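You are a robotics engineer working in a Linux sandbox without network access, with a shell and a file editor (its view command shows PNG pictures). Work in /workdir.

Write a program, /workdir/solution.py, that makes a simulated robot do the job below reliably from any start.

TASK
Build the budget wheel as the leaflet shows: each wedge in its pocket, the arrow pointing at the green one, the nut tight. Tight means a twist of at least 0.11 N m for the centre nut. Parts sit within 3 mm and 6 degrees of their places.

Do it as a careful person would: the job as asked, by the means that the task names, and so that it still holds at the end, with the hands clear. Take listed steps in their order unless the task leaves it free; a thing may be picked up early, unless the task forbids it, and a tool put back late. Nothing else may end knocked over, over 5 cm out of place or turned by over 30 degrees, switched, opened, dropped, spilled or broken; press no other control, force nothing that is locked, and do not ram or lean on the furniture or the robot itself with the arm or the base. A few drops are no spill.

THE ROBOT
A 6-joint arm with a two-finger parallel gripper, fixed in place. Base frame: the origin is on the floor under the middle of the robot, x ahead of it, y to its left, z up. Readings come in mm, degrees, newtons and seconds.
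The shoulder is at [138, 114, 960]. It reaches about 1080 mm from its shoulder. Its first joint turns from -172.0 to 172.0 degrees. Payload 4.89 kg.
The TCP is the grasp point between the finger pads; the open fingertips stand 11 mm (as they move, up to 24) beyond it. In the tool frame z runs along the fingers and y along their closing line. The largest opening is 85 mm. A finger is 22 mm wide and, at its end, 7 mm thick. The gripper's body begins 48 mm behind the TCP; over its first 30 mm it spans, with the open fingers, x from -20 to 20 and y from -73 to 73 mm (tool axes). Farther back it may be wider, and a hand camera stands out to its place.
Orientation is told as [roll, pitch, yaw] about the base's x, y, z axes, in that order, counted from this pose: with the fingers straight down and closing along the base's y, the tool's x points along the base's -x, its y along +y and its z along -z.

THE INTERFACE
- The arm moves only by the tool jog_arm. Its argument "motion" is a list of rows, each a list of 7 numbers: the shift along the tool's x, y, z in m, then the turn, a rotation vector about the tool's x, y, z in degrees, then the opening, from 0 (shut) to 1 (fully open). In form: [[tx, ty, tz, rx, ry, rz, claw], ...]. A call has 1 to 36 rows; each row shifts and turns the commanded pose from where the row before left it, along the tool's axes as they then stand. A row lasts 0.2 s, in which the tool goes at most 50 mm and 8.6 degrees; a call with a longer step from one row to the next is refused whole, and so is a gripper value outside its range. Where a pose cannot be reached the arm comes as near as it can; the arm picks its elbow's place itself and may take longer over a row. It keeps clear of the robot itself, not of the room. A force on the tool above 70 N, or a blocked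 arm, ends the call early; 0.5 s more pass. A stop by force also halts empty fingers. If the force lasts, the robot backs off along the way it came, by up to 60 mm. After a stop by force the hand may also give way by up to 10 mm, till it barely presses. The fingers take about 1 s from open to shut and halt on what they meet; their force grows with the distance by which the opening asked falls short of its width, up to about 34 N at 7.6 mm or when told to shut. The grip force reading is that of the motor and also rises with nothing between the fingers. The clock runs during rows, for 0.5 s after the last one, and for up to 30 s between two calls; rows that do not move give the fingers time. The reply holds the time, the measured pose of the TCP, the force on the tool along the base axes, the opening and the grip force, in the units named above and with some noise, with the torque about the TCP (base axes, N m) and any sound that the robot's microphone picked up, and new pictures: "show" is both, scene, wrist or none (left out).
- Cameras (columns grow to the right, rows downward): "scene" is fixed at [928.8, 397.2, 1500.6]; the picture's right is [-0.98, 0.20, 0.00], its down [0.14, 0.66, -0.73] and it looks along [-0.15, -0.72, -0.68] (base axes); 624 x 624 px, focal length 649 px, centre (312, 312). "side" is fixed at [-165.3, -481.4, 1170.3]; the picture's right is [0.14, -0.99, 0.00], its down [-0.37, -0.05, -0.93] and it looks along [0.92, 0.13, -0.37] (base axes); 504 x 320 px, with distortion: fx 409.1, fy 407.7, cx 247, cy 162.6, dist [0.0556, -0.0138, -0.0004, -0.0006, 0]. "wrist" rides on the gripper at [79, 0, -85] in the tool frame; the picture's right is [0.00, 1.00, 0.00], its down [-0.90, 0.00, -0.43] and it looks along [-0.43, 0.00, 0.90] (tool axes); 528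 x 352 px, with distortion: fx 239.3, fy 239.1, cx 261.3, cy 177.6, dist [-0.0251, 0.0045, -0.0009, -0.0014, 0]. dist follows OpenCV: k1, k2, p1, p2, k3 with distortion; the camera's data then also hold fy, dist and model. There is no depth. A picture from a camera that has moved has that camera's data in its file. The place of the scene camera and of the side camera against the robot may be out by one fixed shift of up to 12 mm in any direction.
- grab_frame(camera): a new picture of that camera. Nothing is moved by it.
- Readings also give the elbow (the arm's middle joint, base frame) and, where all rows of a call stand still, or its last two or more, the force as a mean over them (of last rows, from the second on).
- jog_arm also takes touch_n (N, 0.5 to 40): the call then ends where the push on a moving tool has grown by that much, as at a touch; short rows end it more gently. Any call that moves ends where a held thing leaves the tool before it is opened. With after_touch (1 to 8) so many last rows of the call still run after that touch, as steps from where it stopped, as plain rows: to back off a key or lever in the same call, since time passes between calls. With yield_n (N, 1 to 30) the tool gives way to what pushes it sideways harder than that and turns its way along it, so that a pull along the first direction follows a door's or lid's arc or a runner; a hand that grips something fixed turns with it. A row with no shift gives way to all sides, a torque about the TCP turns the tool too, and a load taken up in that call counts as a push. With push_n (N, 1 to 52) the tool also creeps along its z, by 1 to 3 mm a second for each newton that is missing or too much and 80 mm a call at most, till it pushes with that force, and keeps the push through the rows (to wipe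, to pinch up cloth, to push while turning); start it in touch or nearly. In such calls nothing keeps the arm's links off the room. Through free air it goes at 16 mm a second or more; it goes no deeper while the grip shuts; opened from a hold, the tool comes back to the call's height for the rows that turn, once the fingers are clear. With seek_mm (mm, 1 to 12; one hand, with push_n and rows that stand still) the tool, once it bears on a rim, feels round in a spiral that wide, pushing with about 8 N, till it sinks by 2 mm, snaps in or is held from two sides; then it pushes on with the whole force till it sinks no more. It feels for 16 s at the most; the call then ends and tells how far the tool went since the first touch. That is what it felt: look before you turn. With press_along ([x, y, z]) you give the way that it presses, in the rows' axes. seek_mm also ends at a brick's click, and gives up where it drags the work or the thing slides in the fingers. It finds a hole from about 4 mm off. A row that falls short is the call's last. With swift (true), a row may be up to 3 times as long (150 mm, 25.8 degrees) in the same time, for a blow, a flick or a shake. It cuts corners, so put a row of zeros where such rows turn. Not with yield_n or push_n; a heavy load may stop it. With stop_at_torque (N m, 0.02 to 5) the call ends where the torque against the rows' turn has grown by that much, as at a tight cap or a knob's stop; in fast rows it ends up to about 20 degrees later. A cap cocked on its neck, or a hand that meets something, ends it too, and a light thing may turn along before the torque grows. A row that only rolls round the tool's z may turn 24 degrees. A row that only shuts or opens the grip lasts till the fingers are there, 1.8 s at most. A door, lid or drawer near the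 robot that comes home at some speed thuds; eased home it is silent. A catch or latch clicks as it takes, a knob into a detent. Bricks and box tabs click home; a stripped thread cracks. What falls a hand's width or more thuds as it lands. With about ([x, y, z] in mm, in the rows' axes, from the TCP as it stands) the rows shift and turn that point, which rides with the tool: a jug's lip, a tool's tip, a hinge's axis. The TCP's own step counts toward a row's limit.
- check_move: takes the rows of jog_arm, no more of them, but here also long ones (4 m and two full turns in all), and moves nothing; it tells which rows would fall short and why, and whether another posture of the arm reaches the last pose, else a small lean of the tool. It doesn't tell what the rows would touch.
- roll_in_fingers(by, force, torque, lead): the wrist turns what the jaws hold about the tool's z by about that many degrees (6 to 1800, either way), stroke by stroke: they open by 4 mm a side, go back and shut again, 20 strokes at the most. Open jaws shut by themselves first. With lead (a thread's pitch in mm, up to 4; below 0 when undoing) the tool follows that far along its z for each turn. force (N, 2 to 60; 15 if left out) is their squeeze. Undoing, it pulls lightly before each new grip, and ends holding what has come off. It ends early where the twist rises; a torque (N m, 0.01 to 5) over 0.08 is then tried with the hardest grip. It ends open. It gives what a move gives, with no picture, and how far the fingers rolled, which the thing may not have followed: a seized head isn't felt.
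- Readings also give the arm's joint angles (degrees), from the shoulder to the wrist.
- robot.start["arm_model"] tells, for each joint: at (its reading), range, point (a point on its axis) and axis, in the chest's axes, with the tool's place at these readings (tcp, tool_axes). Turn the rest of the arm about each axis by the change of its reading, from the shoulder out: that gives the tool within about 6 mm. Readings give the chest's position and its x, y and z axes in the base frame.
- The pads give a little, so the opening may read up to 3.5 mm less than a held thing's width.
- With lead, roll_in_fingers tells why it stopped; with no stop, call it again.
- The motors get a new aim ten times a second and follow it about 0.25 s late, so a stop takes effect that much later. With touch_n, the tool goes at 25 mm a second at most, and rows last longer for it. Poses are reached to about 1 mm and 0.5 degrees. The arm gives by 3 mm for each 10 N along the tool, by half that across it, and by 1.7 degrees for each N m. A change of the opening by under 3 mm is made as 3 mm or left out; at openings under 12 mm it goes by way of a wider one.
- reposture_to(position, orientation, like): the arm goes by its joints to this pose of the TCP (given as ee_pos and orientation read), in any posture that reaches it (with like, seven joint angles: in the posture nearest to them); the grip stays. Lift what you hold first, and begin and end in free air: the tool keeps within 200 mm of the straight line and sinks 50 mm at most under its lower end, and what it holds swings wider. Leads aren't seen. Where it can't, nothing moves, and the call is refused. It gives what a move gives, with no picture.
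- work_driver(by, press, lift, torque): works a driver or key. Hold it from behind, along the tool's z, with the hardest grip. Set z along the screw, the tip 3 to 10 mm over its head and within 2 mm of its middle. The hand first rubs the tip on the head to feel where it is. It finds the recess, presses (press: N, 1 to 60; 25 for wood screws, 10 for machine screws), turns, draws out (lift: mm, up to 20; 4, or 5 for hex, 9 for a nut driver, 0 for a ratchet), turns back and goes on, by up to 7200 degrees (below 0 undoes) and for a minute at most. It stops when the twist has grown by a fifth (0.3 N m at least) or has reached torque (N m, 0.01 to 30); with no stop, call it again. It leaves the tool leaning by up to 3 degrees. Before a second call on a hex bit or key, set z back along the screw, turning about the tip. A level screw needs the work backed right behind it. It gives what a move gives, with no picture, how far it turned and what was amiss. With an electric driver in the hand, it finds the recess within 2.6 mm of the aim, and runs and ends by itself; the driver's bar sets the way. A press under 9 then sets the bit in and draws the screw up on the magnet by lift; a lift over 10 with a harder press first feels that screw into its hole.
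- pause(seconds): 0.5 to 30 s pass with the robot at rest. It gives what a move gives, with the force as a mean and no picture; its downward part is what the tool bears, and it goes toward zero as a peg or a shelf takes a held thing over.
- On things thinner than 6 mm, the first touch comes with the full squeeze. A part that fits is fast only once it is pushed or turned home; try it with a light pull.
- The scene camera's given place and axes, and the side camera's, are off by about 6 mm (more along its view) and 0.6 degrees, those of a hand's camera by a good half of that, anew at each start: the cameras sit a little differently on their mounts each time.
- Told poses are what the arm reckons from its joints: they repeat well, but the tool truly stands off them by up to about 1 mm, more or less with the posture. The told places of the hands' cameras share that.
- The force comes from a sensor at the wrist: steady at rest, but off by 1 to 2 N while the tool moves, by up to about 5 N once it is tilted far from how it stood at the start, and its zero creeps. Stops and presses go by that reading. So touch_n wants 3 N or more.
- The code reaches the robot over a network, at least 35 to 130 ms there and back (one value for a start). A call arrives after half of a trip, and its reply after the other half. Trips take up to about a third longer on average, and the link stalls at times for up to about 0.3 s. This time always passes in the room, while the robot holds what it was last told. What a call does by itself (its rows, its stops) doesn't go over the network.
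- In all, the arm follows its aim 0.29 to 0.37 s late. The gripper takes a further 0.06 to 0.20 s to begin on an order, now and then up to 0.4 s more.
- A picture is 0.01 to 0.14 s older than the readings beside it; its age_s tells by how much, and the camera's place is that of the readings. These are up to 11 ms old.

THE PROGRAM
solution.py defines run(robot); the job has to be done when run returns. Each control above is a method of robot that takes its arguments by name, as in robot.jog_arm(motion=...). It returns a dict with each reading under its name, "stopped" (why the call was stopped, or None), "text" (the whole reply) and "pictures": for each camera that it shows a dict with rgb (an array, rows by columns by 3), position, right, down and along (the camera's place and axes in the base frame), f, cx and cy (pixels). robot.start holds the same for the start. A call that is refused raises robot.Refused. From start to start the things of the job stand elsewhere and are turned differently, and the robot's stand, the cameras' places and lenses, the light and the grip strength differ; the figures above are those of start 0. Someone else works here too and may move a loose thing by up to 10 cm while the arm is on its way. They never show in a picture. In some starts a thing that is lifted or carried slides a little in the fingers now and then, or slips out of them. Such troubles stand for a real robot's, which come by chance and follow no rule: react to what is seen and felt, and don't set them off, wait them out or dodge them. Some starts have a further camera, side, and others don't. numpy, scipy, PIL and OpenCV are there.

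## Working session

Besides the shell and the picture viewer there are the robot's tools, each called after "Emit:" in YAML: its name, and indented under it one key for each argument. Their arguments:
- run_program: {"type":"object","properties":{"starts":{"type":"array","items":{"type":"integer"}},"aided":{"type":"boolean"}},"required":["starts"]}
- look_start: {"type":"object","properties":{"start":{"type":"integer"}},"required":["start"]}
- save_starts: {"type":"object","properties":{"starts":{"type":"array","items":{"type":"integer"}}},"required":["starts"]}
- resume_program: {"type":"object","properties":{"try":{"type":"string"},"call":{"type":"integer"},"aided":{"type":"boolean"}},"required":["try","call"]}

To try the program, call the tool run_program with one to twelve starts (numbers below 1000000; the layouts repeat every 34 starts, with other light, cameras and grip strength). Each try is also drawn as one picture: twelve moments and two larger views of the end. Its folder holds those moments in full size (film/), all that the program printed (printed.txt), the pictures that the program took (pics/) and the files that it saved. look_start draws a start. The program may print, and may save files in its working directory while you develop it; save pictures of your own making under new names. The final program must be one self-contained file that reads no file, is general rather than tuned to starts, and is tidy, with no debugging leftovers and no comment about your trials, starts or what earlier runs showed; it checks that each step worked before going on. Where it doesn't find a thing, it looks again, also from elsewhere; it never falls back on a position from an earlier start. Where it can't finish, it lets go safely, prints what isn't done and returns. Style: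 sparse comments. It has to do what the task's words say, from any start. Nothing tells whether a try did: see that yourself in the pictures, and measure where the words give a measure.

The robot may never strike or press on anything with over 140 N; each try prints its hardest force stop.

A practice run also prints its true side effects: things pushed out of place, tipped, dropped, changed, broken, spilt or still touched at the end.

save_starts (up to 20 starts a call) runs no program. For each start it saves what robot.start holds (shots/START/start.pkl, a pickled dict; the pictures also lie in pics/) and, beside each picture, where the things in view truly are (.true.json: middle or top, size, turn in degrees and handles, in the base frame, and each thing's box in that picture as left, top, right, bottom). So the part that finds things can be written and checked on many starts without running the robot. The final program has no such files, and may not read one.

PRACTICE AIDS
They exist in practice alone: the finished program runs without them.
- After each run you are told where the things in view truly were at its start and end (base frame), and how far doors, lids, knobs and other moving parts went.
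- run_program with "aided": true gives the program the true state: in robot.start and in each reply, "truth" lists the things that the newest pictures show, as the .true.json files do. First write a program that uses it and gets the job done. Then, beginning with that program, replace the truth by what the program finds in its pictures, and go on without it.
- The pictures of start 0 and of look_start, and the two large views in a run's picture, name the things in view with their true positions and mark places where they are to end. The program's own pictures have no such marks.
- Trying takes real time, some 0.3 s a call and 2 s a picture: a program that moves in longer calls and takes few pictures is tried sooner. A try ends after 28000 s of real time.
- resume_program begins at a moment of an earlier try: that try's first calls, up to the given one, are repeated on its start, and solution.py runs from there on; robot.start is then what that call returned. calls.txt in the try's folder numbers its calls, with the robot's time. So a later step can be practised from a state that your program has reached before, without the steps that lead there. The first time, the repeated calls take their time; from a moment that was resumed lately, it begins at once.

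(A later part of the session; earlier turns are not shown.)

```bash
cd /workdir && cat src/1_model.py && cat src/2_vision.py
```

```text
"""Builds the budget wheel: eight wedges, then the hub disc, the arrow and the nut.

Lengths are in mm, angles in degrees, poses are 4x4 matrices. The hand frame sits at the
TCP with z towards the wrist, y along the closing line and the camera on its -x side.
"""
import cv2
import numpy as np
from numpy.linalg import inv, norm
from scipy.optimize import least_squares
from scipy.spatial import ConvexHull
from scipy.spatial.transform import Rotation

ORDER = ["blue", "orange", "purple", "green", "red", "teal", "yellow", "pink",
         "hub", "arrow", "nut"]

# Per cent of the wheel, anticlockwise. The board's x axis halves the green pocket.
SHARES = {"green": 14, "red": 12, "teal": 8, "yellow": 7, "pink": 5,
          "blue": 28, "orange": 16, "purple": 10}
DIVIDERS = 3.6 * (np.cumsum([0, *SHARES.values()]) - SHARES["green"] / 2)
POCKETS = dict(zip(SHARES, (DIVIDERS[:-1] + DIVIDERS[1:]) / 2))

# Ranges of hue, saturation and value, once the wood in a picture is scaled to WOOD.
WOOD = np.float32([0.5, 0.41, 0.315])
COLOURS = {
    "green": [(85, 152, 0.18, 1, 0.04, 9)],
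    "red": [(-15, 14, 0.42, 1, 0.08, 9)],
    "teal": [(153, 198, 0.16, 1, 0.04, 9)],
    "yellow": [(39, 62, 0.46, 1, 0.12, 9)],
    "pink": [(-40, 8, 0.15, 0.52, 0.12, 9)],
    "blue": [(200, 250, 0.2, 1, 0.04, 9)],
    "orange": [(14, 28, 0.55, 1, 0.15, 9)],
    "purple": [(252, 318, 0.16, 1, 0.05, 9)],
    "hub": [(-40, 320, 0, 0.22, 0.25, 9)],
    "arrow": [(-40, 320, 0, 0.22, 0, 0.6), (-40, 320, 0, 0.6, 0, 0.13)],
    "nut": [(31, 60, 0.52, 1, 0.05, 9), (40, 65, 0.25, 1, 0.6, 9)],
    "leaflet": [(-40, 320, 0, 0.23, 0.35, 9)],
}

DESK_HEIGHT = 740  # a usual desk; the true height is measured on the board
FLOOR, RIM, BOSS, SQUARE, STUD = 18, 25, 32, 51, 64  # heights on the board
KNOB_RADIUS = 75  # from the wheel's middle
CARRY = 70
TIGHT = 0.2  # N m


class Trouble(Exception):
    """A step did not work."""


# ---------------------------------------------------------------- geometry

def pose(x=0.0, y=0.0, z=0.0, yaw=0.0, pitch=0.0, roll=0.0):
    x, y, z, yaw, pitch, roll = np.broadcast_arrays(x, y, z, yaw, pitch, roll)
    out = np.zeros(x.shape + (4, 4))
    angles = np.stack([roll, pitch, yaw], -1)
    out[..., :3, :3] = Rotation.from_euler("xyz", angles, degrees=True).as_matrix()
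    out[..., 3] = np.stack([x, y, z, np.ones(x.shape)], -1)
    return out


def unpack(frame):
    angles = Rotation.from_matrix(frame[:3, :3]).as_euler("xyz", degrees=True)
    return np.r_[frame[:3, 3], angles[::-1]]


def turned(frame, vectors):
    return vectors @ np.swapaxes(frame[..., :3, :3], -1, -2)


def placed(frame, points):
    return turned(frame, points) + frame[..., None, :3, 3]


def at_height(frame, z):
    return pose(z=z - frame[2, 3]) @ frame


def wrap(angle):
    return (angle + 180) % 360 - 180


def tilt(frame):
    return np.degrees(np.arccos(np.clip(frame[2, 2], -1, 1)))


def gap(one, other):
    return norm(one[:2, 3] - other[:2, 3])


def grid(*axes):
    return [axis.ravel() for axis in np.meshgrid(*axes)]


def arc(radius, start=0.0, end=360.0, count=48):
    angles = np.radians(np.linspace(start, end, count + 1))
    return radius * np.c_[np.cos(angles), np.sin(angles)]


def box(x0, x1, y0, y1):
    return np.array([(x0, y0), (x1, y0), (x1, y1), (x0, y1), (x0, y0)], float)


def lifted(line, *heights):
    return np.vstack([np.c_[line, np.full(len(line), z)] for z in heights])


def edge(line, z, step=3.0):
    """Even samples along a line: rows of a point and the normal to its right."""
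    line = np.asarray(line, float)
    legs = np.diff(line, axis=0)
    ends = np.cumsum(norm(legs, axis=1))
    count = max(2, round(ends[-1] / step))
    along = (np.arange(count) + 0.5) * ends[-1] / count
    leg = np.searchsorted(ends, along)
    way = legs[leg] / norm(legs[leg], axis=1)[:, None]
    points = line[leg + 1] - way * (ends[leg] - along)[:, None]
    return np.c_[lifted(points, z), way[:, 1], -way[:, 0], np.zeros(count)]


class Solid:
    """A convex body."""

    def __init__(self, corners):
        hull = ConvexHull(corners)
        self.corners = hull.points[hull.vertices]
        self.planes = np.unique(hull.equations.round(5), axis=0)

    def heights(self, frame, points):
        return placed(inv(frame), points) @ self.planes[:, :3].T + self.planes[:, 3]

    def distance(self, frame, points):
        return self.heights(frame, points).max(-1).min()

    def hides(self, frame, points, eye, margin=0.8):
        near = self.heights(frame, points) - margin
        far = self.heights(frame, eye[None]) - margin
        cut = near / (near - far + 1e-12)
        enter = np.where(near >= far, cut, 0).max(1).clip(0)
        return enter < np.where(near < far, cut, 1).min(1).clip(max=1)


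class Part:
    """A flat part. Its frame lies on its underside, beneath the knob or the hole."""

    def __init__(self, name, outline, thickness, width, tips, seat, entry, hole=None):
        self.name, self.thickness, self.seat = name, thickness, seat
        self.width = width  # between the fingers
        self.tips = tips  # height of the fingertips in the grip
        self.entry = entry  # height on the board where its close fit begins
        self.round = name in ("hub", "nut")
        self.outline = edge(outline, thickness, 2.5)
        self.middle = self.outline[:, :3].mean(0)
        self.area = cv2.contourArea(np.float32(outline))
        self.solids = [Solid(lifted(outline, 0, thickness))]
        if hole is None:
            self.solids.append(Solid(lifted(arc(7, count=12), thickness, 34)))
            self.details = edge(arc(6.7), 32.9)
        else:
            self.details = edge(hole, thickness, 1.7)

    def edges(self, view, frame, window):
        """Edge samples to look for, and how much mere shading counts at each."""
        base = self.outline - [0, 0, self.thickness, 0, 0, 0]
        pixels, normals = view.project_edges(frame, self.outline)
        side = ((view.project(placed(frame, base[:, :3])) - pixels) * normals).sum(1)
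        crease = self.outline[side > max(3, 2.5 * window)]
        samples = np.vstack([crease, self.outline[side < 0.3], base[side >= 0.3], self.details])
        shading = np.full(len(samples), 0.15 if self.name in SHARES else 1.0)
        shading[:len(crease)] = 1
        seen = np.ones(len(samples), bool)
        for knob in self.solids[1:]:
            seen = ~knob.hides(frame, placed(frame, samples[:, :3]), view.eye)
            seen[-len(self.details):] = True
        return samples[seen], shading[seen]

    def votes(self, view, frames, margin):
        """For each pose and outline sample: 1 if the colour ends there, NaN if hidden."""
        samples = self.outline[::max(1, len(self.outline) // 32)]
        points, normals = placed(frames, samples[:, :3]), turned(frames, samples[:, 3:])
        facing = ((view.eye - points) * normals).sum(-1) > 0
        points = points - facing[..., None] * self.thickness * frames[:, None, :3, 2]
        return (view.sample(self.name, points - margin * normals)
                - view.sample(self.name, points + margin * normals))


def wedge(name):
    half, inset, inner, outer = 1.8 * SHARES[name], 1.8, 16.2, 96.0
    end = half - np.degrees(np.arcsin(inset / outer))
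    nose = (inner * np.sin(np.radians(half)) - inset) / np.cos(np.radians(half))
    outline = np.vstack([(inner, -nose), arc(outer, -end, end, 24), (inner, nose), (inner, -nose)])
    seat = pose(yaw=POCKETS[name]) @ pose(KNOB_RADIUS + 0.2, 0, FLOOR)
    return Part(name, outline - (KNOB_RADIUS, 0), 13.6, 14, 16, seat, BOSS)


ARROW = np.array([(-22, -12), (12, -12), (50, 0), (12, 12), (-22, 12), (-22, -12)], float)
PARTS = {name: wedge(name) for name in SHARES}
PARTS["hub"] = Part("hub", arc(28), 10, 56, 2, pose(z=BOSS), SQUARE, arc(7.4))
PARTS["arrow"] = Part("arrow", ARROW, 10, 24, 2, pose(z=BOSS + 10), SQUARE,
                      box(-5.5, 5.5, -5.5, 5.5))
PARTS["nut"] = Part("nut", arc(14.5), 16, 30, 4, pose(z=BOSS + 20), STUD, arc(4.2))


class Board:
    """The round board with the parts that are on it so far."""

    solids = [Solid(lifted(arc(105), 0, RIM)),
              Solid(lifted(arc(15.5, count=16), FLOOR, BOSS - 1)),
              Solid(lifted(box(-5, 5, -5, 5), BOSS, STUD))]

    def __init__(self):
        self.parts = {}
        lines = [edge(arc(104.85, count=180), RIM, 6), edge(arc(97, count=180), RIM, 8),
                 edge(arc(15.5), BOSS)]
        for start, end in zip(DIVIDERS, DIVIDERS[1:]):
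            inner, outer = (arc(radius, start + 3, end - 3) for radius in (81.05, 90.65))
            lines += [edge(band, FLOOR + 0.2, 6) for band in (inner, outer)]
            lines += [edge([inner[i], outer[i]], FLOOR + 0.2) for i in (0, -1)]
            for side in (-1.05, 1.05):
                wall = placed(pose(yaw=start), np.array([(25, side, 0), (78, side, 0)]))
                lines.append(edge(wall[:, :2], 23.6, 6))
        self.lines = np.vstack(lines)

    def edges(self, view, frame, window):
        eye = placed(inv(frame), view.eye[None])[0]
        covers = [(solid, pose()) for solid in self.solids[1:]] + bodies(self.parts)
        groups = [(np.c_[self.lines, np.ones(len(self.lines))], [])]
        for name, seat in self.parts.items():
            lines, shading = PARTS[name].edges(view, frame @ seat, window)
            lines = np.c_[placed(seat, lines[:, :3]), turned(seat, lines[:, 3:]), shading]
            groups.append((lines[lines[:, 2] > RIM][::3], PARTS[name].solids))
        seen = []
        for samples, own in groups:
            for solid, place in covers:
                if solid not in own:
                    samples = samples[~solid.hides(place, samples[:, :3], eye)]
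            seen.append(samples)
        samples = np.vstack(seen)
        return samples[:, :6], samples[:, 6]

    def votes(self, view, frames, margin):
        """For each pose: whether the colours run round the wheel as they should."""
        votes = []
        for name, start, end in zip(SHARES, DIVIDERS, DIVIDERS[1:]):
            z = FLOOR + PARTS[name].thickness * (name in self.parts)
            band, rim = (placed(frames, lifted(arc(radius, start + 6, end - 6, 3), z))
                         for radius in (86, 99 + margin))
            votes.append(view.sample(name, band) - np.nan_to_num(view.sample(name, rim)))
        return np.concatenate(votes, -1)


class Leaflet:
    """The leaning leaflets, from the bottom corner at the free end of their row."""

    solids = [Solid([(x, y, z) for y in (0, 900) for x, z in ((0, 0), (135, 268), (200, 0))])]

    @staticmethod
    def votes(view, frames, margin):
        front = np.linspace((0, 8, 0), (0, 300, 0), 18)
        side = np.linspace((4, 0, 7), (60, 0, 113), 12)
        inwards = margin * np.repeat([(0.47, 0, 0.88), (0, 1, 0)], (18, 12), axis=0)
        points = np.vstack([front, side])
        beyond = placed(frames, np.linspace((6, -20, 0), (6, -120, 0), len(points)))
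        return (view.sample("leaflet", placed(frames, points + inwards))
                - view.sample("leaflet", placed(frames, points - 2 * inwards))
                - np.nan_to_num(view.sample("leaflet", beyond)))


def bodies(places):
    """The solids of the named things, each with its pose."""
    things = {**PARTS, "board": Board, "leaflet": Leaflet}
    return [(solid, frame) for name, frame in places.items() for solid in things[name].solids]


def fingertips(opening):
    """How far the fingertips stand beyond the TCP."""
    return np.sqrt(57.15 ** 2 - (opening / 2 - 4.93) ** 2) - 32.05


def finger_blocks(opening):
    """Corners of the pads, fingers, links and palm in the hand frame."""
    y, z = opening / 2, -fingertips(opening)
    profiles = [
        (11, [(y, z), (y + 7.5, z), (y + 7.5, z + 38), (y, z + 38)]),
        (13, [(y + 7, z + 18), (y + 11, z + 19), (y + 18, z + 45), (y + 7, z + 45)]),
        (19.5, [(y + 5, z + 43), (y + 20, z + 44), (y + 36, z + 52), (63, 78), (5, 78)]),
        (26, [(0, 60), (30, 60), (40, 75), (0, 75)])]
    return [np.array([(x, side * a, b) for x in (-half, half) for a, b in profile])
            for half, profile in profiles for side in (-1, 1)]


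def hand_points(opening):
    """Points on the fingers, the camera and the wrist, for clearance checks."""
    points = [np.linspace(*np.split(block, 2), 5).reshape(-1, 3)
              for block in finger_blocks(opening)]
    points += [lifted(box(-108, -62, -20, 20), 72, 125), lifted(box(30, 64, -20, 20), 90, 140),
               lifted(arc(46, count=12), 80, 120, 160), lifted(arc(60, count=12), 195, 240)]
    return np.vstack(points)


def clearance(points, obstacles):
    points = points.reshape(-1, 3)
    return min((solid.distance(frame, points) for solid, frame in obstacles), default=np.inf)


# ---------------------------------------------------------------- vision

def hand_pose(reply):
    return pose(*reply["ee_pos"], *reply["orientation"][::-1])


class View:
    """One picture with its camera. mount corrects the camera's told pose."""

    def __init__(self, reply, camera, mount):
        data = reply["pictures"][camera]
        self.image = cv2.GaussianBlur(np.float32(data["rgb"]), (0, 0), 0.5)
        self.focal = np.array([data["f"], data.get("fy", data["f"])])
        self.centre = np.array([data["cx"], data["cy"]])
        self.distortion = np.array(data.get("dist", np.zeros(5)), float)
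        self.told = pose(*data["position"])
        axes = np.c_[data["right"], data["down"], data["along"]]
        self.told[:3, :3] = Rotation.from_matrix(axes).as_matrix()
        self.set_mount(mount)
        self.hand = hand_pose(reply)

        hue, saturation, value = cv2.split(cv2.cvtColor(self.image / 255, cv2.COLOR_RGB2HSV))
        wood = (abs(hue - 30) < 18) & (abs(saturation - 0.38) < 0.18) & (value > 0.2)
        shade = np.median(self.image[wood], 0) if wood.mean() > 0.02 else 255 * WOOD
        self.wood = shade / norm(shade)
        self.hsv = cv2.cvtColor(self.image * (WOOD / shade), cv2.COLOR_RGB2HSV)
        self.hsv[..., 0] = (self.hsv[..., 0] + 40) % 360 - 40

        self.blind = np.ones(self.image.shape[:2], np.uint8)
        self.blind[2:-2, 2:-2] = 0
        self.masks = {}
        if camera == "wrist":
            for block in finger_blocks(reply["grip_width"]):
                self.cover(placed(self.hand, block))

    def set_mount(self, mount):
        self.frame = self.told @ mount
        self.eye = self.frame[:3, 3]

    def cover(self, corners):
        hull = cv2.convexHull(np.int32(self.project(corners).round()))
        cv2.fillConvexPoly(self.blind, hull, 1)
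        cv2.polylines(self.blind, [hull], True, 1, 3)
        self.masks = {}

    def project(self, points):
        local = (points - self.eye) @ self.frame[:3, :3]
        depth = np.maximum(local[..., 2], 1)
        x, y = local[..., 0] / depth, local[..., 1] / depth
        k1, k2, p1, p2, k3 = self.distortion
        r2 = np.minimum(x * x + y * y, 3)
        scale = 1 + r2 * (k1 + r2 * (k2 + r2 * k3)) + 2 * (p1 * y + p2 * x)
        return np.stack([x * scale + p2 * r2, y * scale + p1 * r2], -1) * self.focal + self.centre

    def project_edges(self, frame, samples):
        points = placed(frame, samples[:, :3])
        pixels = self.project(points)
        tangents = turned(frame, np.cross([0, 0, 0.1], samples[:, 3:]))
        way = self.project(points + tangents) - pixels
        return pixels, way[:, ::-1] * (-1, 1) / (norm(way, axis=1)[:, None] + 1e-12)

    def on_plane(self, pixels, z):
        flat = (np.reshape(pixels, (-1, 1, 2)) - self.centre) / self.focal
        flat = cv2.undistortPoints(flat, np.eye(3), self.distortion)[:, 0]
        rays = turned(self.frame, lifted(flat, 1))
        return self.eye + rays * ((z - self.eye[2]) / np.minimum(rays[:, 2:], -1e-3))

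    def mask(self, colour):
        if colour not in self.masks:
            found = [cv2.inRange(self.hsv, np.float64(span[::2]), np.float64(span[1::2]))
                     for span in COLOURS[colour]]
            self.masks[colour] = np.where(self.blind, np.nan, np.any(found, 0))
        return self.masks[colour]

    def lookup(self, layer, pixels):
        x, y = np.moveaxis((pixels + 0.5).astype(int), -1, 0)
        return layer[y.clip(0, layer.shape[0] - 1), x.clip(0, layer.shape[1] - 1)]

    def sample(self, colour, points):
        return self.lookup(self.mask(colour), self.project(points))

    def blobs(self, colour, z):
        """Patches of a colour as they would lie at a height: area, middle and outline."""
        mask = cv2.morphologyEx(np.uint8(self.mask(colour) == 1), cv2.MORPH_OPEN, np.ones((2, 2)))
        found = []
        for contour in cv2.findContours(mask, cv2.RETR_EXTERNAL, cv2.CHAIN_APPROX_NONE)[0]:
            if cv2.contourArea(contour) > 12:
                outline = np.float32(self.on_plane(contour - 0.5, z)[:, :2])
                m = cv2.moments(outline)
                found.append((m["m00"], np.array([m["m10"], m["m01"]]) / (m["m00"] + 1e-9), outline))
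        return sorted(found, key=lambda blob: -blob[0])

    def seek_edges(self, thing, frame, window, covers=()):
        """Pairs a thing's visible edge samples with the picture's edges near them."""
        samples, shading = thing.edges(self, frame, window)
        pixels, normals = self.project_edges(frame, samples)
        steps = np.arange(-window - 1, window + 1.01, 0.25)
        lines = np.float32(pixels[:, None] + normals[:, None] * steps[:, None])
        seen = ~self.lookup(self.blind, lines).any(1)
        for solid, place in covers:
            seen &= ~solid.hides(place, placed(frame, samples[:, :3]), self.eye)
        colours = cv2.remap(self.image, lines[..., 0], lines[..., 1], cv2.INTER_CUBIC)
        change = colours[:, 4:] - colours[:, :-4]
        shaded = (change @ self.wood)[..., None] * self.wood
        slope = norm(change - (1 - shading[:, None, None]) * shaded, axis=2)
        steps, inner = steps[4:-4], slope[:, 2:-2]
        peaks = inner * (inner >= slope[:, 1:-3]) * (inner >= slope[:, 3:-1])
        best = (peaks * np.exp(-0.5 * (steps / window) ** 2)).argmax(1)
        rows = np.arange(len(best))
        before, top, after = (slope[rows, best + k] for k in (0, 2, 4))
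        shift = 0.25 * (after - before) / np.maximum(2 * top - before - after, 1e-6)
        found = pixels + normals * (steps[best] + shift.clip(-0.25, 0.25))[:, None]
        good = seen & (peaks[rows, best] > 2 + 3 * shading)
        return Pairs(self, samples[good, :3], found[good], normals[good], seen.sum())


class Pairs:
    """Model points and the edges found for them in one view."""

    def __init__(self, view, points, pixels, normals, sought):
        self.view, self.points, self.pixels, self.normals = view, points, pixels, normals
        self.sought = sought

    def misses(self, frame):
        return ((self.view.project(placed(frame, self.points)) - self.pixels) * self.normals).sum(1)

    def agreement(self, frame):
        return (abs(self.misses(frame)) < 0.7).sum() / max(self.sought, 25)


def softened(misses, scale):
    """Residuals under a Cauchy loss; neighbouring samples share their errors."""
    return np.sign(misses) * np.sqrt(np.log1p((misses / scale) ** 2)) * scale / 0.5


def fit(views, thing, frame, spread, windows=(4, 2.5, 1.5, 1.25), covers=(), prior=None):
    """Fits a pose to edges. spread is the doubt in x, y, z, yaw, pitch and roll."""
    prior = frame if prior is None else prior
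    spread = np.array(spread, float)
    state = unpack(inv(prior) @ frame) / spread
    for window in windows:
        pairs = [view.seek_edges(thing, frame, window, covers) for view in views]

        def residuals(trial):
            guess = prior @ pose(*trial * spread)
            misses = np.concatenate([pair.misses(guess) for pair in pairs])
            return np.r_[softened(misses, window / 4), trial]

        state = least_squares(residuals, state + 1e-3, method="lm", max_nfev=120).x
        frame = prior @ pose(*state * spread)
    weights = [pair.sought + 1e-3 for pair in pairs]
    return frame, np.average([pair.agreement(frame) for pair in pairs], weights=weights)


def likeness(views, thing, frames, margin):
    """How well the colours in the views bear out each pose, up to 1."""
    frames = np.reshape(frames, (-1, 4, 4))
    votes = np.concatenate([thing.votes(view, frames, margin) for view in views], -1)
    least = 0.4 * votes.shape[1] / len(views)
    return np.nansum(votes, 1) / np.maximum(np.isfinite(votes).sum(1), least)


def match(views, thing, spot, z, anchor, yaws, margin=2.0):
    """The best level pose that puts the thing's anchor point near a spot."""
    reach = np.arange(-12, 13, 4)
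    x, y, yaw = grid(reach, reach, yaws)
    frames = pose(spot[0] + x, spot[1] + y, z, yaw) @ pose(-anchor[0], -anchor[1])
    frame = frames[likeness(views, thing, frames, 2 * margin).argmax()]
    for step in (2, 2, 1):
        x, y, yaw = grid(*[step * np.arange(-2, 3)] * 3)
        frames = frame @ pose(x, y, 0, 1.5 * yaw)
        scores = sum(likeness(views, thing, frames, k * margin) for k in (0.6, 1.5)) / 2
        x, y, yaw = np.average([x, y, yaw], 1, np.exp(40 * scores))
        frame = frame @ pose(x, y, 0, 1.5 * yaw)
    return scores.max(), frame


def distinct(spots, apart):
    kept = []
    for spot in spots:
        if all(norm(spot - other) > apart for other in kept):
            kept.append(spot)
    return kept


def best_of(found, least):
    score, frame = max(found, key=lambda item: item[0], default=(-1, None))
    return frame if score >= least else None


def find_board(view, board, z, least=0.55):
    found = []
    for name in ("blue", "orange", "green", "red", "purple"):
        anchor = arc(78, POCKETS[name])[0]
        spots = [spot for area, spot, _ in view.blobs(name, z + RIM) if 80 < area < 14000]
        found += [match([view], board, spot, z, anchor, np.arange(0, 360, 6)) for spot in spots[:8]]
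        if best_of(found, 0.85) is not None:
            break
    return best_of(found, least)


def find_part(views, part, z, allowed):
    spots = [spot for view in views for area, spot, _ in view.blobs(part.name, z + 7)
             if 0.25 < area / part.area < 3.5 and allowed(spot)]
    yaws = [0] if part.round else np.arange(0, 360, 10)
    found = [match(views, part, spot, z, part.middle, yaws) for spot in distinct(spots, 8)[:25]]
    return best_of(found, 0.55)


def find_leaflet(views, board):
    z = board[2, 3]
    corners = [corner for view in views for area, _, outline in view.blobs("leaflet", z)
               if area > 5000 for corner in cv2.approxPolyDP(outline, 12, True)[:, 0]]
    corners.sort(key=lambda corner: norm(corner - board[:2, 3]))
    found = [match(views, Leaflet, corner, z, (0, 0), np.arange(0, 360, 3), 3.0)
             for corner in distinct(corners, 10)[:14]]
    return best_of(found, 0.6)


def solve_mount(pairs, board):
    """The hand camera's mounting error and the board's pose, from several views of it."""
    spread = np.array([5, 5, 5, 0.6, 0.6, 0.6, 30, 30, 10, 10])

    def residuals(state, scale):
        for pair in pairs:
            pair.view.set_mount(pose(*state[:6]))
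        misses = np.concatenate([pair.misses(board @ pose(*state[6:])) for pair in pairs])
        return np.r_[softened(misses, scale), state / spread]

    state = np.zeros(10)
    for scale in (5, 1, 0.4):
        state = least_squares(residuals, state, args=(scale,), max_nfev=40).x
    return pose(*state[:6]), board @ pose(*state[6:])
```

```bash
cd /workdir && cat src/3_arm.py && cat src/4_job.py
```

```text
# ---------------------------------------------------------------- arm

class Arm:
    TO_TOOL = np.array([-1, 1, -1])

    def __init__(self, robot):
        self.robot, self.reply = robot, robot.start
        self.opening = robot.start["grip_width"]
        model = robot.start["arm_model"]
        self.foot = np.array(model["point"][0][:2])
        self.sideways = (np.array(model["tcp"][:2]) - self.foot) @ model["axis"][1][:2]

    @property
    def hand(self):
        return hand_pose(self.reply)

    def heading(self, frame):
        """The first joint's angle with the hand over this place."""
        x, y = frame[:2, 3] - self.foot
        return np.degrees(np.arctan2(y, x) - np.arcsin(min(1, self.sideways / np.hypot(x, y))))

    def twist(self, frame):
        return wrap(unpack(frame)[3] - self.heading(frame))

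    def path(self, start, goals, step=35.0):
        """Poses along straight legs, turning the way that the wrist's range allows."""
        frames = [start]
        for goal in goals:
            one, other = unpack(frames[-1]), unpack(goal)
            one[3] = self.heading(frames[-1]) + self.twist(frames[-1])
            other[3] = self.heading(goal) + self.twist(goal)
            count = int(max(norm((other - one)[:3]) / step, norm((other - one)[3:]) / 7.5)) + 1
            frames += list(pose(*np.linspace(one, other, count + 1)[1:].T))
        return np.array(frames)

    def jog(self, steps, **options):
        """Runs relative hand poses as rows; returns why they were stopped, if they were."""
        rows = [[*self.TO_TOOL * step[:3, 3] / 1000,
                 *self.TO_TOOL * Rotation.from_matrix(step[:3, :3]).as_rotvec(degrees=True),
                 min(1, self.opening / 85)] for step in steps]
        for first in range(0, len(rows), 36):
            motion = np.array(rows[first:first + 36]).tolist()
            self.reply = self.robot.jog_arm(motion=motion, **options)
            if self.reply["stopped"]:
                return self.reply["stopped"]
        return None

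    def follow(self, goals, step, rest, **options):
        frames = self.path(self.hand, goals, step)
        return self.jog([*(inv(frames[:-1]) @ frames[1:]), *[pose()] * rest], **options)

    def move(self, *goals, step=35.0):
        stopped = self.follow(goals, step, 1)
        if stopped:
            raise Trouble(stopped)
        if norm((self.hand - goals[-1])[:3, 3]) > 12:
            raise Trouble("a pose was out of reach")

    def lift(self, by, step=20.0):
        self.move(pose(z=by) @ self.hand, step=step)

    def settle(self, goal, within=0.35, lever=40.0):
        """Homes in on a pose. The joints stick, so each try starts with a small detour."""
        for attempt in range(10):
            error = inv(self.hand) @ goal
            x, y, z, *angles = unpack(error)
            miss = max(np.hypot(x, y), abs(z) / 4, lever * np.radians(np.abs(angles).max()))
            if miss < within * (1 + 0.06 * attempt):
                return
            detour = pose(1.5, 1.5, 1.5, 1) if miss < 1.5 else pose()
            gain = 0.75 if miss < 1.5 else 1.0
            stopped = self.jog([detour, inv(detour) @ pose(*gain * unpack(error)), pose()])
            if stopped:
                raise Trouble(stopped)

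    def lower(self, by, step=1.5, way=(0, 0, 1), force=4.0):
        """Goes straight down until something is touched; tells whether it was."""
        count = int(abs(by) / step) + 1
        shift = turned(inv(self.hand), np.multiply(way, -by / count))
        return bool(self.jog([pose(*shift)] * count, touch_n=force))

    def set_opening(self, opening):
        self.opening = opening
        self.jog([pose()] * 3)
        return self.reply["grip_width"]


# ---------------------------------------------------------------- the job

class Builder:
    def __init__(self, robot):
        self.robot, self.arm = robot, Arm(robot)
        self.mount = pose()
        self.table = DESK_HEIGHT
        self.board = Board()
        self.places = {}  # last seen poses of the board, the leaflet and the loose parts
        self.held = None  # the held part's pose in the hand frame

    def look(self, camera="wrist"):
        reply = {**self.arm.reply, **self.robot.grab_frame(camera=camera)}
        return View(reply, camera, self.mount if camera == "wrist" else pose())

    def above(self, frame, height, yaw=0.0, pitch=0.0, ahead=0.0):
        """A hand pose over a place, by default with the camera on the robot's side."""
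        spot = pose(*frame[:2, 3], self.table + height, self.arm.heading(frame) + yaw)
        return spot @ pose(ahead, pitch=pitch)

    def room(self, hands, opening):
        """The least distance between the hand and the leaflet."""
        leaflet = {name: frame for name, frame in self.places.items() if name == "leaflet"}
        return clearance(placed(hands, hand_points(opening)), bodies(leaflet))

    def travel(self, goal, step=35.0):
        """Goes to a pose above the parts, round the leaflet."""
        start = self.arm.hand
        level = self.table + CARRY + 20
        up, over = (at_height(end, max(level, end[2, 3])) for end in (start, goal))
        routes = [[up, over, goal]]
        if "leaflet" in self.places:
            leaflet = self.places["leaflet"]
            out, back = (pose(*-leaflet[:3, 0] * max(0, 110 + (inv(leaflet) @ end)[0, 3])) @ end
                         for end in (up, over))
            routes.append([up, out, back, over, goal])
        route = max(routes, key=lambda way: min(
            25, self.room(self.arm.path(start, way), self.arm.opening)))
        self.arm.move(*route, step=step)

    # ------------------------------------------------------------ finding things

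    def sight_board(self):
        """Finds the board roughly and ends with the hand high over it."""
        arm = self.arm
        arm.move(at_height(arm.hand, max(arm.hand[2, 3], self.table + 310)))
        sweep = [pose(yaw=arm.heading(arm.hand) + turn) @ pose(600) for turn in (10, -25, 45, -60)]
        for source in [*(c for c in self.robot.start["pictures"] if c != "wrist"), *sweep]:
            fixed = isinstance(source, str)
            guess = find_board(self.look(source), self.board, self.table, 0.25) if fixed else source
            if guess is None:
                continue
            arm.move(self.above(guess, 310, ahead=min(-40, 760 - gap(guess, pose()))))
            board = find_board(self.look(), self.board, self.table)
            if board is not None:
                self.places["board"] = board
                return
        raise Trouble("the board was not found")

    def calibrate(self):
        """Measures the hand camera's mount and the table's height on the board."""
        stations = [(190, 0, 0, 0), (120, -90, 0, 0), (120, 90, 0, 0), (110, 0, 0, 0),
                    (95, 0, 25, 35), (100, 0, -22, -35)]
        for _ in range(4):
            self.sight_board()
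            pairs = []
            for station in stations:
                self.travel(self.above(self.places["board"], *station))
                view = self.look()
                rough = find_board(view, self.board, self.table)
                if rough is None:
                    break
                if gap(rough, self.places["board"]) > 22:
                    self.places["board"], pairs = rough, []
                fits = [fit([view], self.board, rough, (9, 9, 9, 5, 1, 1), (first, 4, 2.5, 1.5))
                        for first in (4, 7)]
                frame, agreement = max(fits, key=lambda result: result[1])
                if agreement > 0.7:
                    pairs.append(view.seek_edges(self.board, frame, 1.25))
                    self.mount, self.places["board"] = solve_mount(pairs, self.places["board"])
            board = self.places["board"]
            if len(pairs) == len(stations) and min(p.agreement(board) for p in pairs) > 0.7:
                self.table = board[2, 3]
                return
            self.mount = pose()
        raise Trouble("the hand camera could not be calibrated")

    def survey(self, yaw=0.0, ahead=0.0):
        """Looks over the table from high up and notes where the loose parts lie."""
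        board = self.places["board"]
        self.arm.opening = 85
        self.arm.move(at_height(self.arm.hand, self.table + 320))
        views = []
        for turn, more in ((-24, -70), (-12, 50), (0, -70), (9, 50), (22, -10)):
            spot = pose(yaw=turn) @ board
            spot = self.above(spot, 320, ahead=min(ahead + more, 830 - gap(spot, pose())))
            self.arm.move(spot @ pose(pitch=-8) @ pose(yaw=yaw))
            views.append(self.look())
        if "leaflet" not in self.places:
            leaflet = find_leaflet(views, board)
            if leaflet is not None:
                self.places["leaflet"] = leaflet
        for name in ORDER:
            if name not in self.board.parts:
                frame = find_part(views, PARTS[name], self.table, self.on_table(board, 650))
                self.places.pop(name, None)
                if frame is not None:
                    self.places[name] = frame

    def on_table(self, near, within):
        """A test for spots where a loose part can lie."""
        def test(spot):
            if "leaflet" in self.places:
                x, y, _ = placed(inv(self.places["leaflet"]), lifted([spot], 0))[0]
                if x > -5 and y > -5:
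                    return False
            return norm(spot - near[:2, 3]) < within
        return test

    def measure_part(self, part):
        view = self.look()
        rough = find_part([view], part, self.table, self.on_table(self.places[part.name], 170))
        if rough is None:
            return False
        frame, agreement = fit([view], part, rough, (5, 5, 0.4, 10, 0.05, 0.05))
        self.places[part.name] = frame
        return agreement > 0.6

    def measure_board(self, views, covers=()):
        frame = self.places["board"]
        for _ in range(2):
            frame, agreement = fit(views, self.board, frame, (3, 3, 0.6, 2, 0.08, 0.08),
                                   covers=covers, prior=pose(*frame[:2, 3], self.table,
                                                             unpack(frame)[3]))
            if agreement > 0.6:
                self.places["board"] = frame
                return True
            frame = find_board(views[-1], self.board, self.table)
            if frame is None:
                break
        return False

    def measure_held(self, view, part):
        """Updates the held part's pose in the hand; False if it isn't seen there."""
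        expected = view.hand @ self.held
        frame, agreement = fit([view], part, expected, (2, 1, 0.4, 4, 0.5, 0.3))
        self.held = inv(view.hand) @ frame
        return agreement > 0.55

    # ------------------------------------------------------------ handling

    def obstacles(self, but):
        board = self.places["board"]
        built = {name: board @ seat for name, seat in self.board.parts.items()}
        things = {**self.places, **built}
        return bodies({name: things[name] for name in things if name not in (but, "leaflet")})

    def choose_grip(self, part):
        """The hand's pose on the part that leaves most room at both ends of the way."""
        frame, seat = self.places[part.name], self.places["board"] @ part.seat
        obstacles, opening = self.obstacles(part.name), part.width + 14
        points = hand_points(opening)

        def cost(grip):
            total = 3 * (self.arm.twist(frame @ grip) / 90) ** 2
            for hand in [frame @ grip] + [seat @ grip] * (not part.round):
                total += 100 * max(0, abs(self.arm.twist(hand)) - 160)
                total += max(0, 25 - self.room(hand, opening)) ** 2
                total += 4 * max(0, 5 - clearance(placed(hand, points), obstacles)) ** 2
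            if part.name in SHARES:
                total += ((abs(unpack(grip)[3]) - 85) / 25) ** 2
            return total

        yaws = np.arange(-110, 111, 10)
        if part.name not in SHARES:
            yaws = np.arange(0, 360, 10 if part.round else 180)
        return min(pose(z=part.tips + fingertips(part.width), yaw=yaws), key=cost)

    def approach(self, part):
        """Brings the open hand just over the part and returns the grip to take."""
        for attempt in range(4):
            if part.name not in self.places:
                self.survey(yaw=(0, 60, -60, 0)[attempt], ahead=(-60, 0, 0, 60)[attempt])
            if part.name not in self.places:
                continue
            self.arm.opening = part.width + 30
            grip = self.choose_grip(part)
            self.travel(pose(z=CARRY) @ self.places[part.name] @ grip)
            if not self.measure_part(part):
                del self.places[part.name]
                continue
            before = self.places[part.name]
            grip = self.choose_grip(part)
            self.arm.opening = part.width + 14
            self.travel(pose(z=26) @ before @ grip)
            if self.measure_part(part) and gap(before, self.places[part.name]) < 6:
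                return grip
        raise Trouble("it was not found")

    def pick(self, part):
        arm = self.arm
        grip = self.approach(part)
        frame = self.places[part.name]
        arm.settle(frame @ pose(z=26) @ grip, within=0.8)
        arm.lower((inv(frame @ grip) @ arm.hand)[2, 3], step=3, way=frame[:3, 2])
        if (inv(frame @ grip) @ arm.hand)[2, 3] > 3:
            arm.lift(30)
            raise Trouble("the fingers met something")
        width = arm.set_opening(0)
        if abs(width - part.width + 1) > 4:
            arm.set_opening(part.width + 14)
            raise Trouble("the grip missed")
        self.held = inv(arm.hand) @ frame
        self.held[1, 3] = 0
        arm.lift(CARRY)

    def aim(self, part, height):
        """The hand's pose that holds the part over its seat, this high above the table."""
        board = self.places["board"]
        seat = board @ at_height(part.seat, height)
        hand = seat @ inv(self.held)
        if part.round:
            hand = seat @ pose(yaw=-self.arm.twist(hand)) @ inv(self.held)
        return hand

    def line_up(self, part):
        view = self.look()
        if not self.measure_held(view, part):
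            raise Trouble("it is not where it was gripped")
        if not self.measure_board([view], bodies({part.name: view.hand @ self.held})):
            raise Trouble("the board has gone")

    def rise(self, part):
        """How far the held part stands above its seat."""
        return (inv(self.places["board"] @ part.seat) @ self.arm.hand @ self.held)[2, 3]

    def insert(self, part):
        arm = self.arm
        self.travel(self.aim(part, CARRY + 2), step=28)
        self.line_up(part)
        arm.settle(self.aim(part, CARRY), within=0.8)
        for attempt in range(5):
            arm.lower(arm.hand[2, 3] - self.aim(part, part.entry + 3)[2, 3], step=4)
            self.line_up(part)
            arm.settle(self.aim(part, part.entry + 3), 0.3, 10 if part.round else 50)
            arm.lower(self.rise(part) + 2)
            if self.rise(part) < 2 or part.name == "nut":
                return
            arm.move(self.aim(part, part.entry + 4), step=5)
        raise Trouble("it would not go in")

    def release(self, part):
        self.arm.set_opening(part.width + 9)
        self.held = None
        self.arm.lift(45)

    def turn_aside(self, by):
        """Turns the hand on the spot, to the side with more room."""
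        def merit(hand):
            return min(25, self.room(hand, self.arm.opening)) - abs(self.arm.twist(hand)) / 30

        turns = [turn for turn in (-by, by) if abs(self.arm.twist(self.arm.hand) + turn) < 165]
        self.arm.move(max(self.arm.hand @ pose(yaw=turns), key=merit))

    def check_seat(self, part):
        """Looks whether the part lies in its place, and notes it as built if so."""
        self.arm.set_opening(80)
        views = [self.look()]
        self.turn_aside(60)
        views.append(self.look())
        seat = self.places["board"] @ part.seat
        if not self.measure_board(views, bodies({part.name: seat})):
            raise Trouble("the board has gone")
        seat = self.places["board"] @ part.seat
        frame, agreement = fit(views, part, seat, (2, 2, 0.4, 3, 0.3, 0.3), (2.5, 1.5, 1.25),
                               covers=self.obstacles(part.name))
        error = unpack(inv(seat) @ frame)
        print(part.name, "seat", error.round(2), round(agreement, 2))
        if agreement < 0.55 or norm(error[:3]) > 2.5:
            raise Trouble("it does not lie in its place")
        self.board.parts[part.name] = inv(self.places["board"]) @ frame
        self.places.pop(part.name, None)

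    def fit_part(self, part):
        self.pick(part)
        self.insert(part)
        if part.name == "nut":
            return
        self.release(part)
        self.check_seat(part)

    def build(self):
        self.calibrate()
        self.survey()
        for name in ORDER:
            self.fit_part(PARTS[name])


def run(robot):
    try:
        Builder(robot).build()
    except Trouble as trouble:
        print("Not done:", trouble)
```

```bash
cd /workdir && cat src/dev.py mk.sh last.sh ed.py ov.py lab.py mont.py; ls; ls runs runs/009*
```

```text
# ===== development wrapper
import pickle, traceback, functools
np.set_printoptions(precision=2, suppress=True, linewidth=200)
_out = open("out.txt", "w")
_S = {"n": 0, "pic": 0, "truth": {}, "log": [], "b": None, "states": {}, "ctx": []}
def log(*a):
    print("[%d p%d]" % (_S["n"], _S["pic"]), *a, file=_out, flush=True)
class _Robot:
    def __init__(s, r): s._r = r; s._note(r.start)
    def _note(s, rep):
        for t in rep.get("truth", []): _S["truth"][t["name"]] = t
    def __getattr__(s, k):
        f = getattr(s._r, k)
        if k in ("start", "Refused"): return f
        def g(**kw):
            b = _S["b"]
            st = dict(mount=b.mount, table=b.table, places=dict(b.places), parts=dict(b.board.parts), held=b.held, opening=b.arm.opening, ctx=list(_S["ctx"]))
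            _S["states"][_S["n"]] = st
            rep = f(**kw); _S["n"] += 1; s._note(rep)
            if rep.get("pictures"):
                _S["log"].append((st, {**b.arm.reply, **rep})); _S["pic"] = len(_S["log"]) - 1
            extra = [l for l in rep["text"].split("\n") if "sound" in l or "heard" in l or (rep["stopped"] and "as much as was asked" not in rep["stopped"] and "stopped" in l)]
            if extra: log("  !!", extra)
            return rep
        return g
_N = {"hub": "hub disc", "arrow": "pointer arrow", "nut": "centre nut", "board": "round budget board", "leaflet": "wheel leaflet"}
def _true(name):
    t = _S["truth"].get(_N.get(name, name + " wedge"))
    if t is None: return None
    off = {"hub": pose(0, 0, -5), "arrow": pose(-14, 0, -5), "nut": pose(0, 0, -8), "board": pose(0, 0, -32), "leaflet": pose(yaw=90) @ pose(-96.5, -210, -133)}.get(name, pose(19, 0, -17))
    return pose(*t["centre"], t["yaw"]) @ off, t["tilt"]
def _cmp(name, f):
    t = _true(name)
    return "" if t is None or f is None else "vs true %s tilt %s" % (unpack(inv(t[0]) @ f)[:4].round(1), t[1])
_fit = fit
def fit(*a, **k):
    r = _fit(*a, **k); _S["q"] = round(float(r[1]), 2); return r
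def _hook(cls, name, after):
    f = getattr(cls, name, None)
    if f is None: return
    def g(self, *a, **k):
        n0 = _S["n"]; _S["ctx"].append(name + "".join(":" + x.name for x in a if isinstance(x, Part)))
        try: r = f(self, *a, **k)
        except Trouble as e:
            if not hasattr(e, "seen"): e.seen = 1; log("TROUBLE", _S["ctx"], e)
            raise
        finally: _S["ctx"].pop()
        m = after(self, r, _S["n"] - n0, *a)
        if m: log(name, *m)
        return r
    setattr(cls, name, g)
_hook(Builder, "calibrate", lambda s, r, n: (unpack(s.mount), round(s.table, 2), _cmp("board", s.places["board"])))
_hook(Builder, "survey", lambda s, r, n, *a: ["missing", [k for k in ORDER + ["leaflet"] if k not in s.places and k not in s.board.parts]] + ["%s %s" % (k, _cmp(k, v)) for k, v in s.places.items() if _true(k) and gap(_true(k)[0], v) > 5])
_hook(Builder, "measure_part", lambda s, r, n, p, *a: (p.name, r, _S["q"], unpack(s.places.get(p.name, pose())), _cmp(p.name, s.places.get(p.name))))
_hook(Builder, "measure_board", lambda s, r, n, *a: (r, _S["q"], unpack(s.places["board"])[:4]))
_hook(Builder, "measure_held", lambda s, r, n, v, p, *a: (r, _S["q"], unpack(s.held), _cmp(p.name, v.hand @ s.held)))
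_hook(Builder, "pick", lambda s, r, n, p, *a: (p.name, unpack(s.held), s.arm.reply["grip_width"], s.arm.reply["grip_force"], "t", s.arm.reply["time"]))
_hook(Builder, "rise", lambda s, r, n, p, *a: (round(r, 2), unpack(inv(s.places["board"] @ p.seat) @ s.arm.hand @ s.held), s.arm.reply["ft_force"]))
for _n in ("insert", "check_seat", "approach", "fit_part", "set_down", "screw", "study"): _hook(Builder, _n, lambda *a: None)
_hook(Arm, "settle", lambda s, r, n, g, *a: (n, unpack(inv(g) @ s.hand)) if n > 4 else None)
_init = Builder.__init__
def _i(self, robot): _init(self, robot); _S["b"] = self
Builder.__init__ = _i
_run = run
_print = print
def print(*a, **k):
    if "file" in k: _print(*a, **k)
    else: log("PRINT", *a)
def run(robot):
    try: globals().get("_main", _run)(_Robot(robot))
    except Exception: log(traceback.format_exc()); _print("CRASH")
    log("END", _S["b"].arm.reply["time"])
    pickle.dump((_S["log"], _S["states"]), open("log.pkl", "wb"))
#!/bin/bash
cd /workdir; cat src/[1-4]_*.py > clean.py; cp clean.py vis.py
if [ "$1" = clean ]; then cp clean.py solution.py; else cat clean.py src/dev.py $1 > solution.py; fi
python3 -m py_compile solution.py
#!/bin/bash
cut -c1-190 $(ls -d /workdir/runs/${1}* | tail -1)/out.txt | tr -s ' '
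def sub(f,a,b,n=1):
    f='/workdir/src/'+{1:'1_model',2:'2_vision',3:'3_arm',4:'4_job'}.get(f,f)+'.py';s=open(f).read()
    assert s.count(a)>=1,('missing',a)
    assert n==0 or s.count(a)==n,('count',s.count(a),a)
    open(f,'w').write(s.replace(a,b))
def span(f,a,b,new):
    f='/workdir/src/'+{1:'1_model',2:'2_vision',3:'3_arm',4:'4_job'}.get(f,f)+'.py';s=open(f).read()
    i=s.index(a);j=s.index(b,i+1) if b else len(s)
    open(f,'w').write(s[:i]+new+s[j:])
from vis import *
from mont import mont
from lab import labels
import pickle,glob
np.set_printoptions(precision=2,suppress=True,linewidth=200)
def load(n): return pickle.load(open(glob.glob('/workdir/runs/%03d_*/log.pkl'%n)[0],'rb'))[0]
def V(L,i): return View(L[i][1],'wrist',L[i][0]['mount'])
def over(v,items,s=4,crop=None,win=1.25):
    im=cv2.resize(v.image.clip(0,255).astype(np.uint8),None,fx=s,fy=s,interpolation=cv2.INTER_CUBIC)
    allu=[]
    for th,f in items:
        p=v.seek_edges(th,f,win);m=p.misses(f);U=v.project(placed(f,p.points));allu.append(U)
        for u,e,n in zip(U,m,p.normals):
            a=(u+.5)*s-.5
            cv2.circle(im,tuple(np.int32(a.round())),1,(0,255,0) if abs(e)<.4 else (255,0,0),-1)
            cv2.line(im,tuple(np.int32(a.round())),tuple(np.int32((a-n*e*s*4).round())),(255,255,255),1)
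    if crop:
        c=v.project(placed(items[0][1],items[0][0].middle[None]))[0];x,y=np.int32((c-np.array(crop)/2).clip(0)*s)
        im=im[y:y+crop[1]*s,x:x+crop[0]*s]
    return im
import numpy as np
PAL=dict(leaflet=(200,200,200),hub=(255,255,255),arrow=(90,90,90),nut=(160,120,0),green=(0,255,0),red=(255,0,0),teal=(0,255,255),yellow=(255,255,0),pink=(255,150,200),blue=(0,0,255),orange=(255,128,0),purple=(160,0,255))
def labels(v):
    im=np.zeros(v.image.shape,np.uint8)
    for k,c in PAL.items(): im[v.mask(k)==1]=c
    im[v.blind>0]=(40,0,40)
    return im
import cv2,numpy as np
def mont(ims,cols,name,s=1,labels=None):
    h=max(i.shape[0] for i in ims);w=max(i.shape[1] for i in ims)
    rows=(len(ims)+cols-1)//cols
    H,W=int(h*s),int(w*s)
    M=np.zeros((rows*H,cols*W,3),np.uint8)
    for k,i in enumerate(ims):
        i=cv2.resize(i,(int(i.shape[1]*s),int(i.shape[0]*s)),interpolation=cv2.INTER_CUBIC if s>=1 else cv2.INTER_AREA)
        if labels: cv2.putText(i,str(labels[k]),(3,14),0,.5,(255,255,0),1)
        M[k//cols*H:k//cols*H+i.shape[0],k%cols*W:k%cols*W+i.shape[1]]=i
    cv2.imwrite('/workdir/v/'+name+'.png',M[...,::-1])
__pycache__
clean.py
col.py
ed.py
explore1.py
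explore2.py
g1.py
g2.py
g3.py
g4.py
g5.py
geo.py
lab.py
last.sh
mk.sh
mont.py
ov.py
par.pkl
pics
runs
shots
solution.py
src
start0
t1.py
v
vis.py
runs:
003_start0
004_start0
005_start0
006_start0
007_start0
008_start0
009_start0

runs/009_start0:
calls.txt
film
film.png
log.pkl
out.txt
pics
printed.txt
solution.py
```

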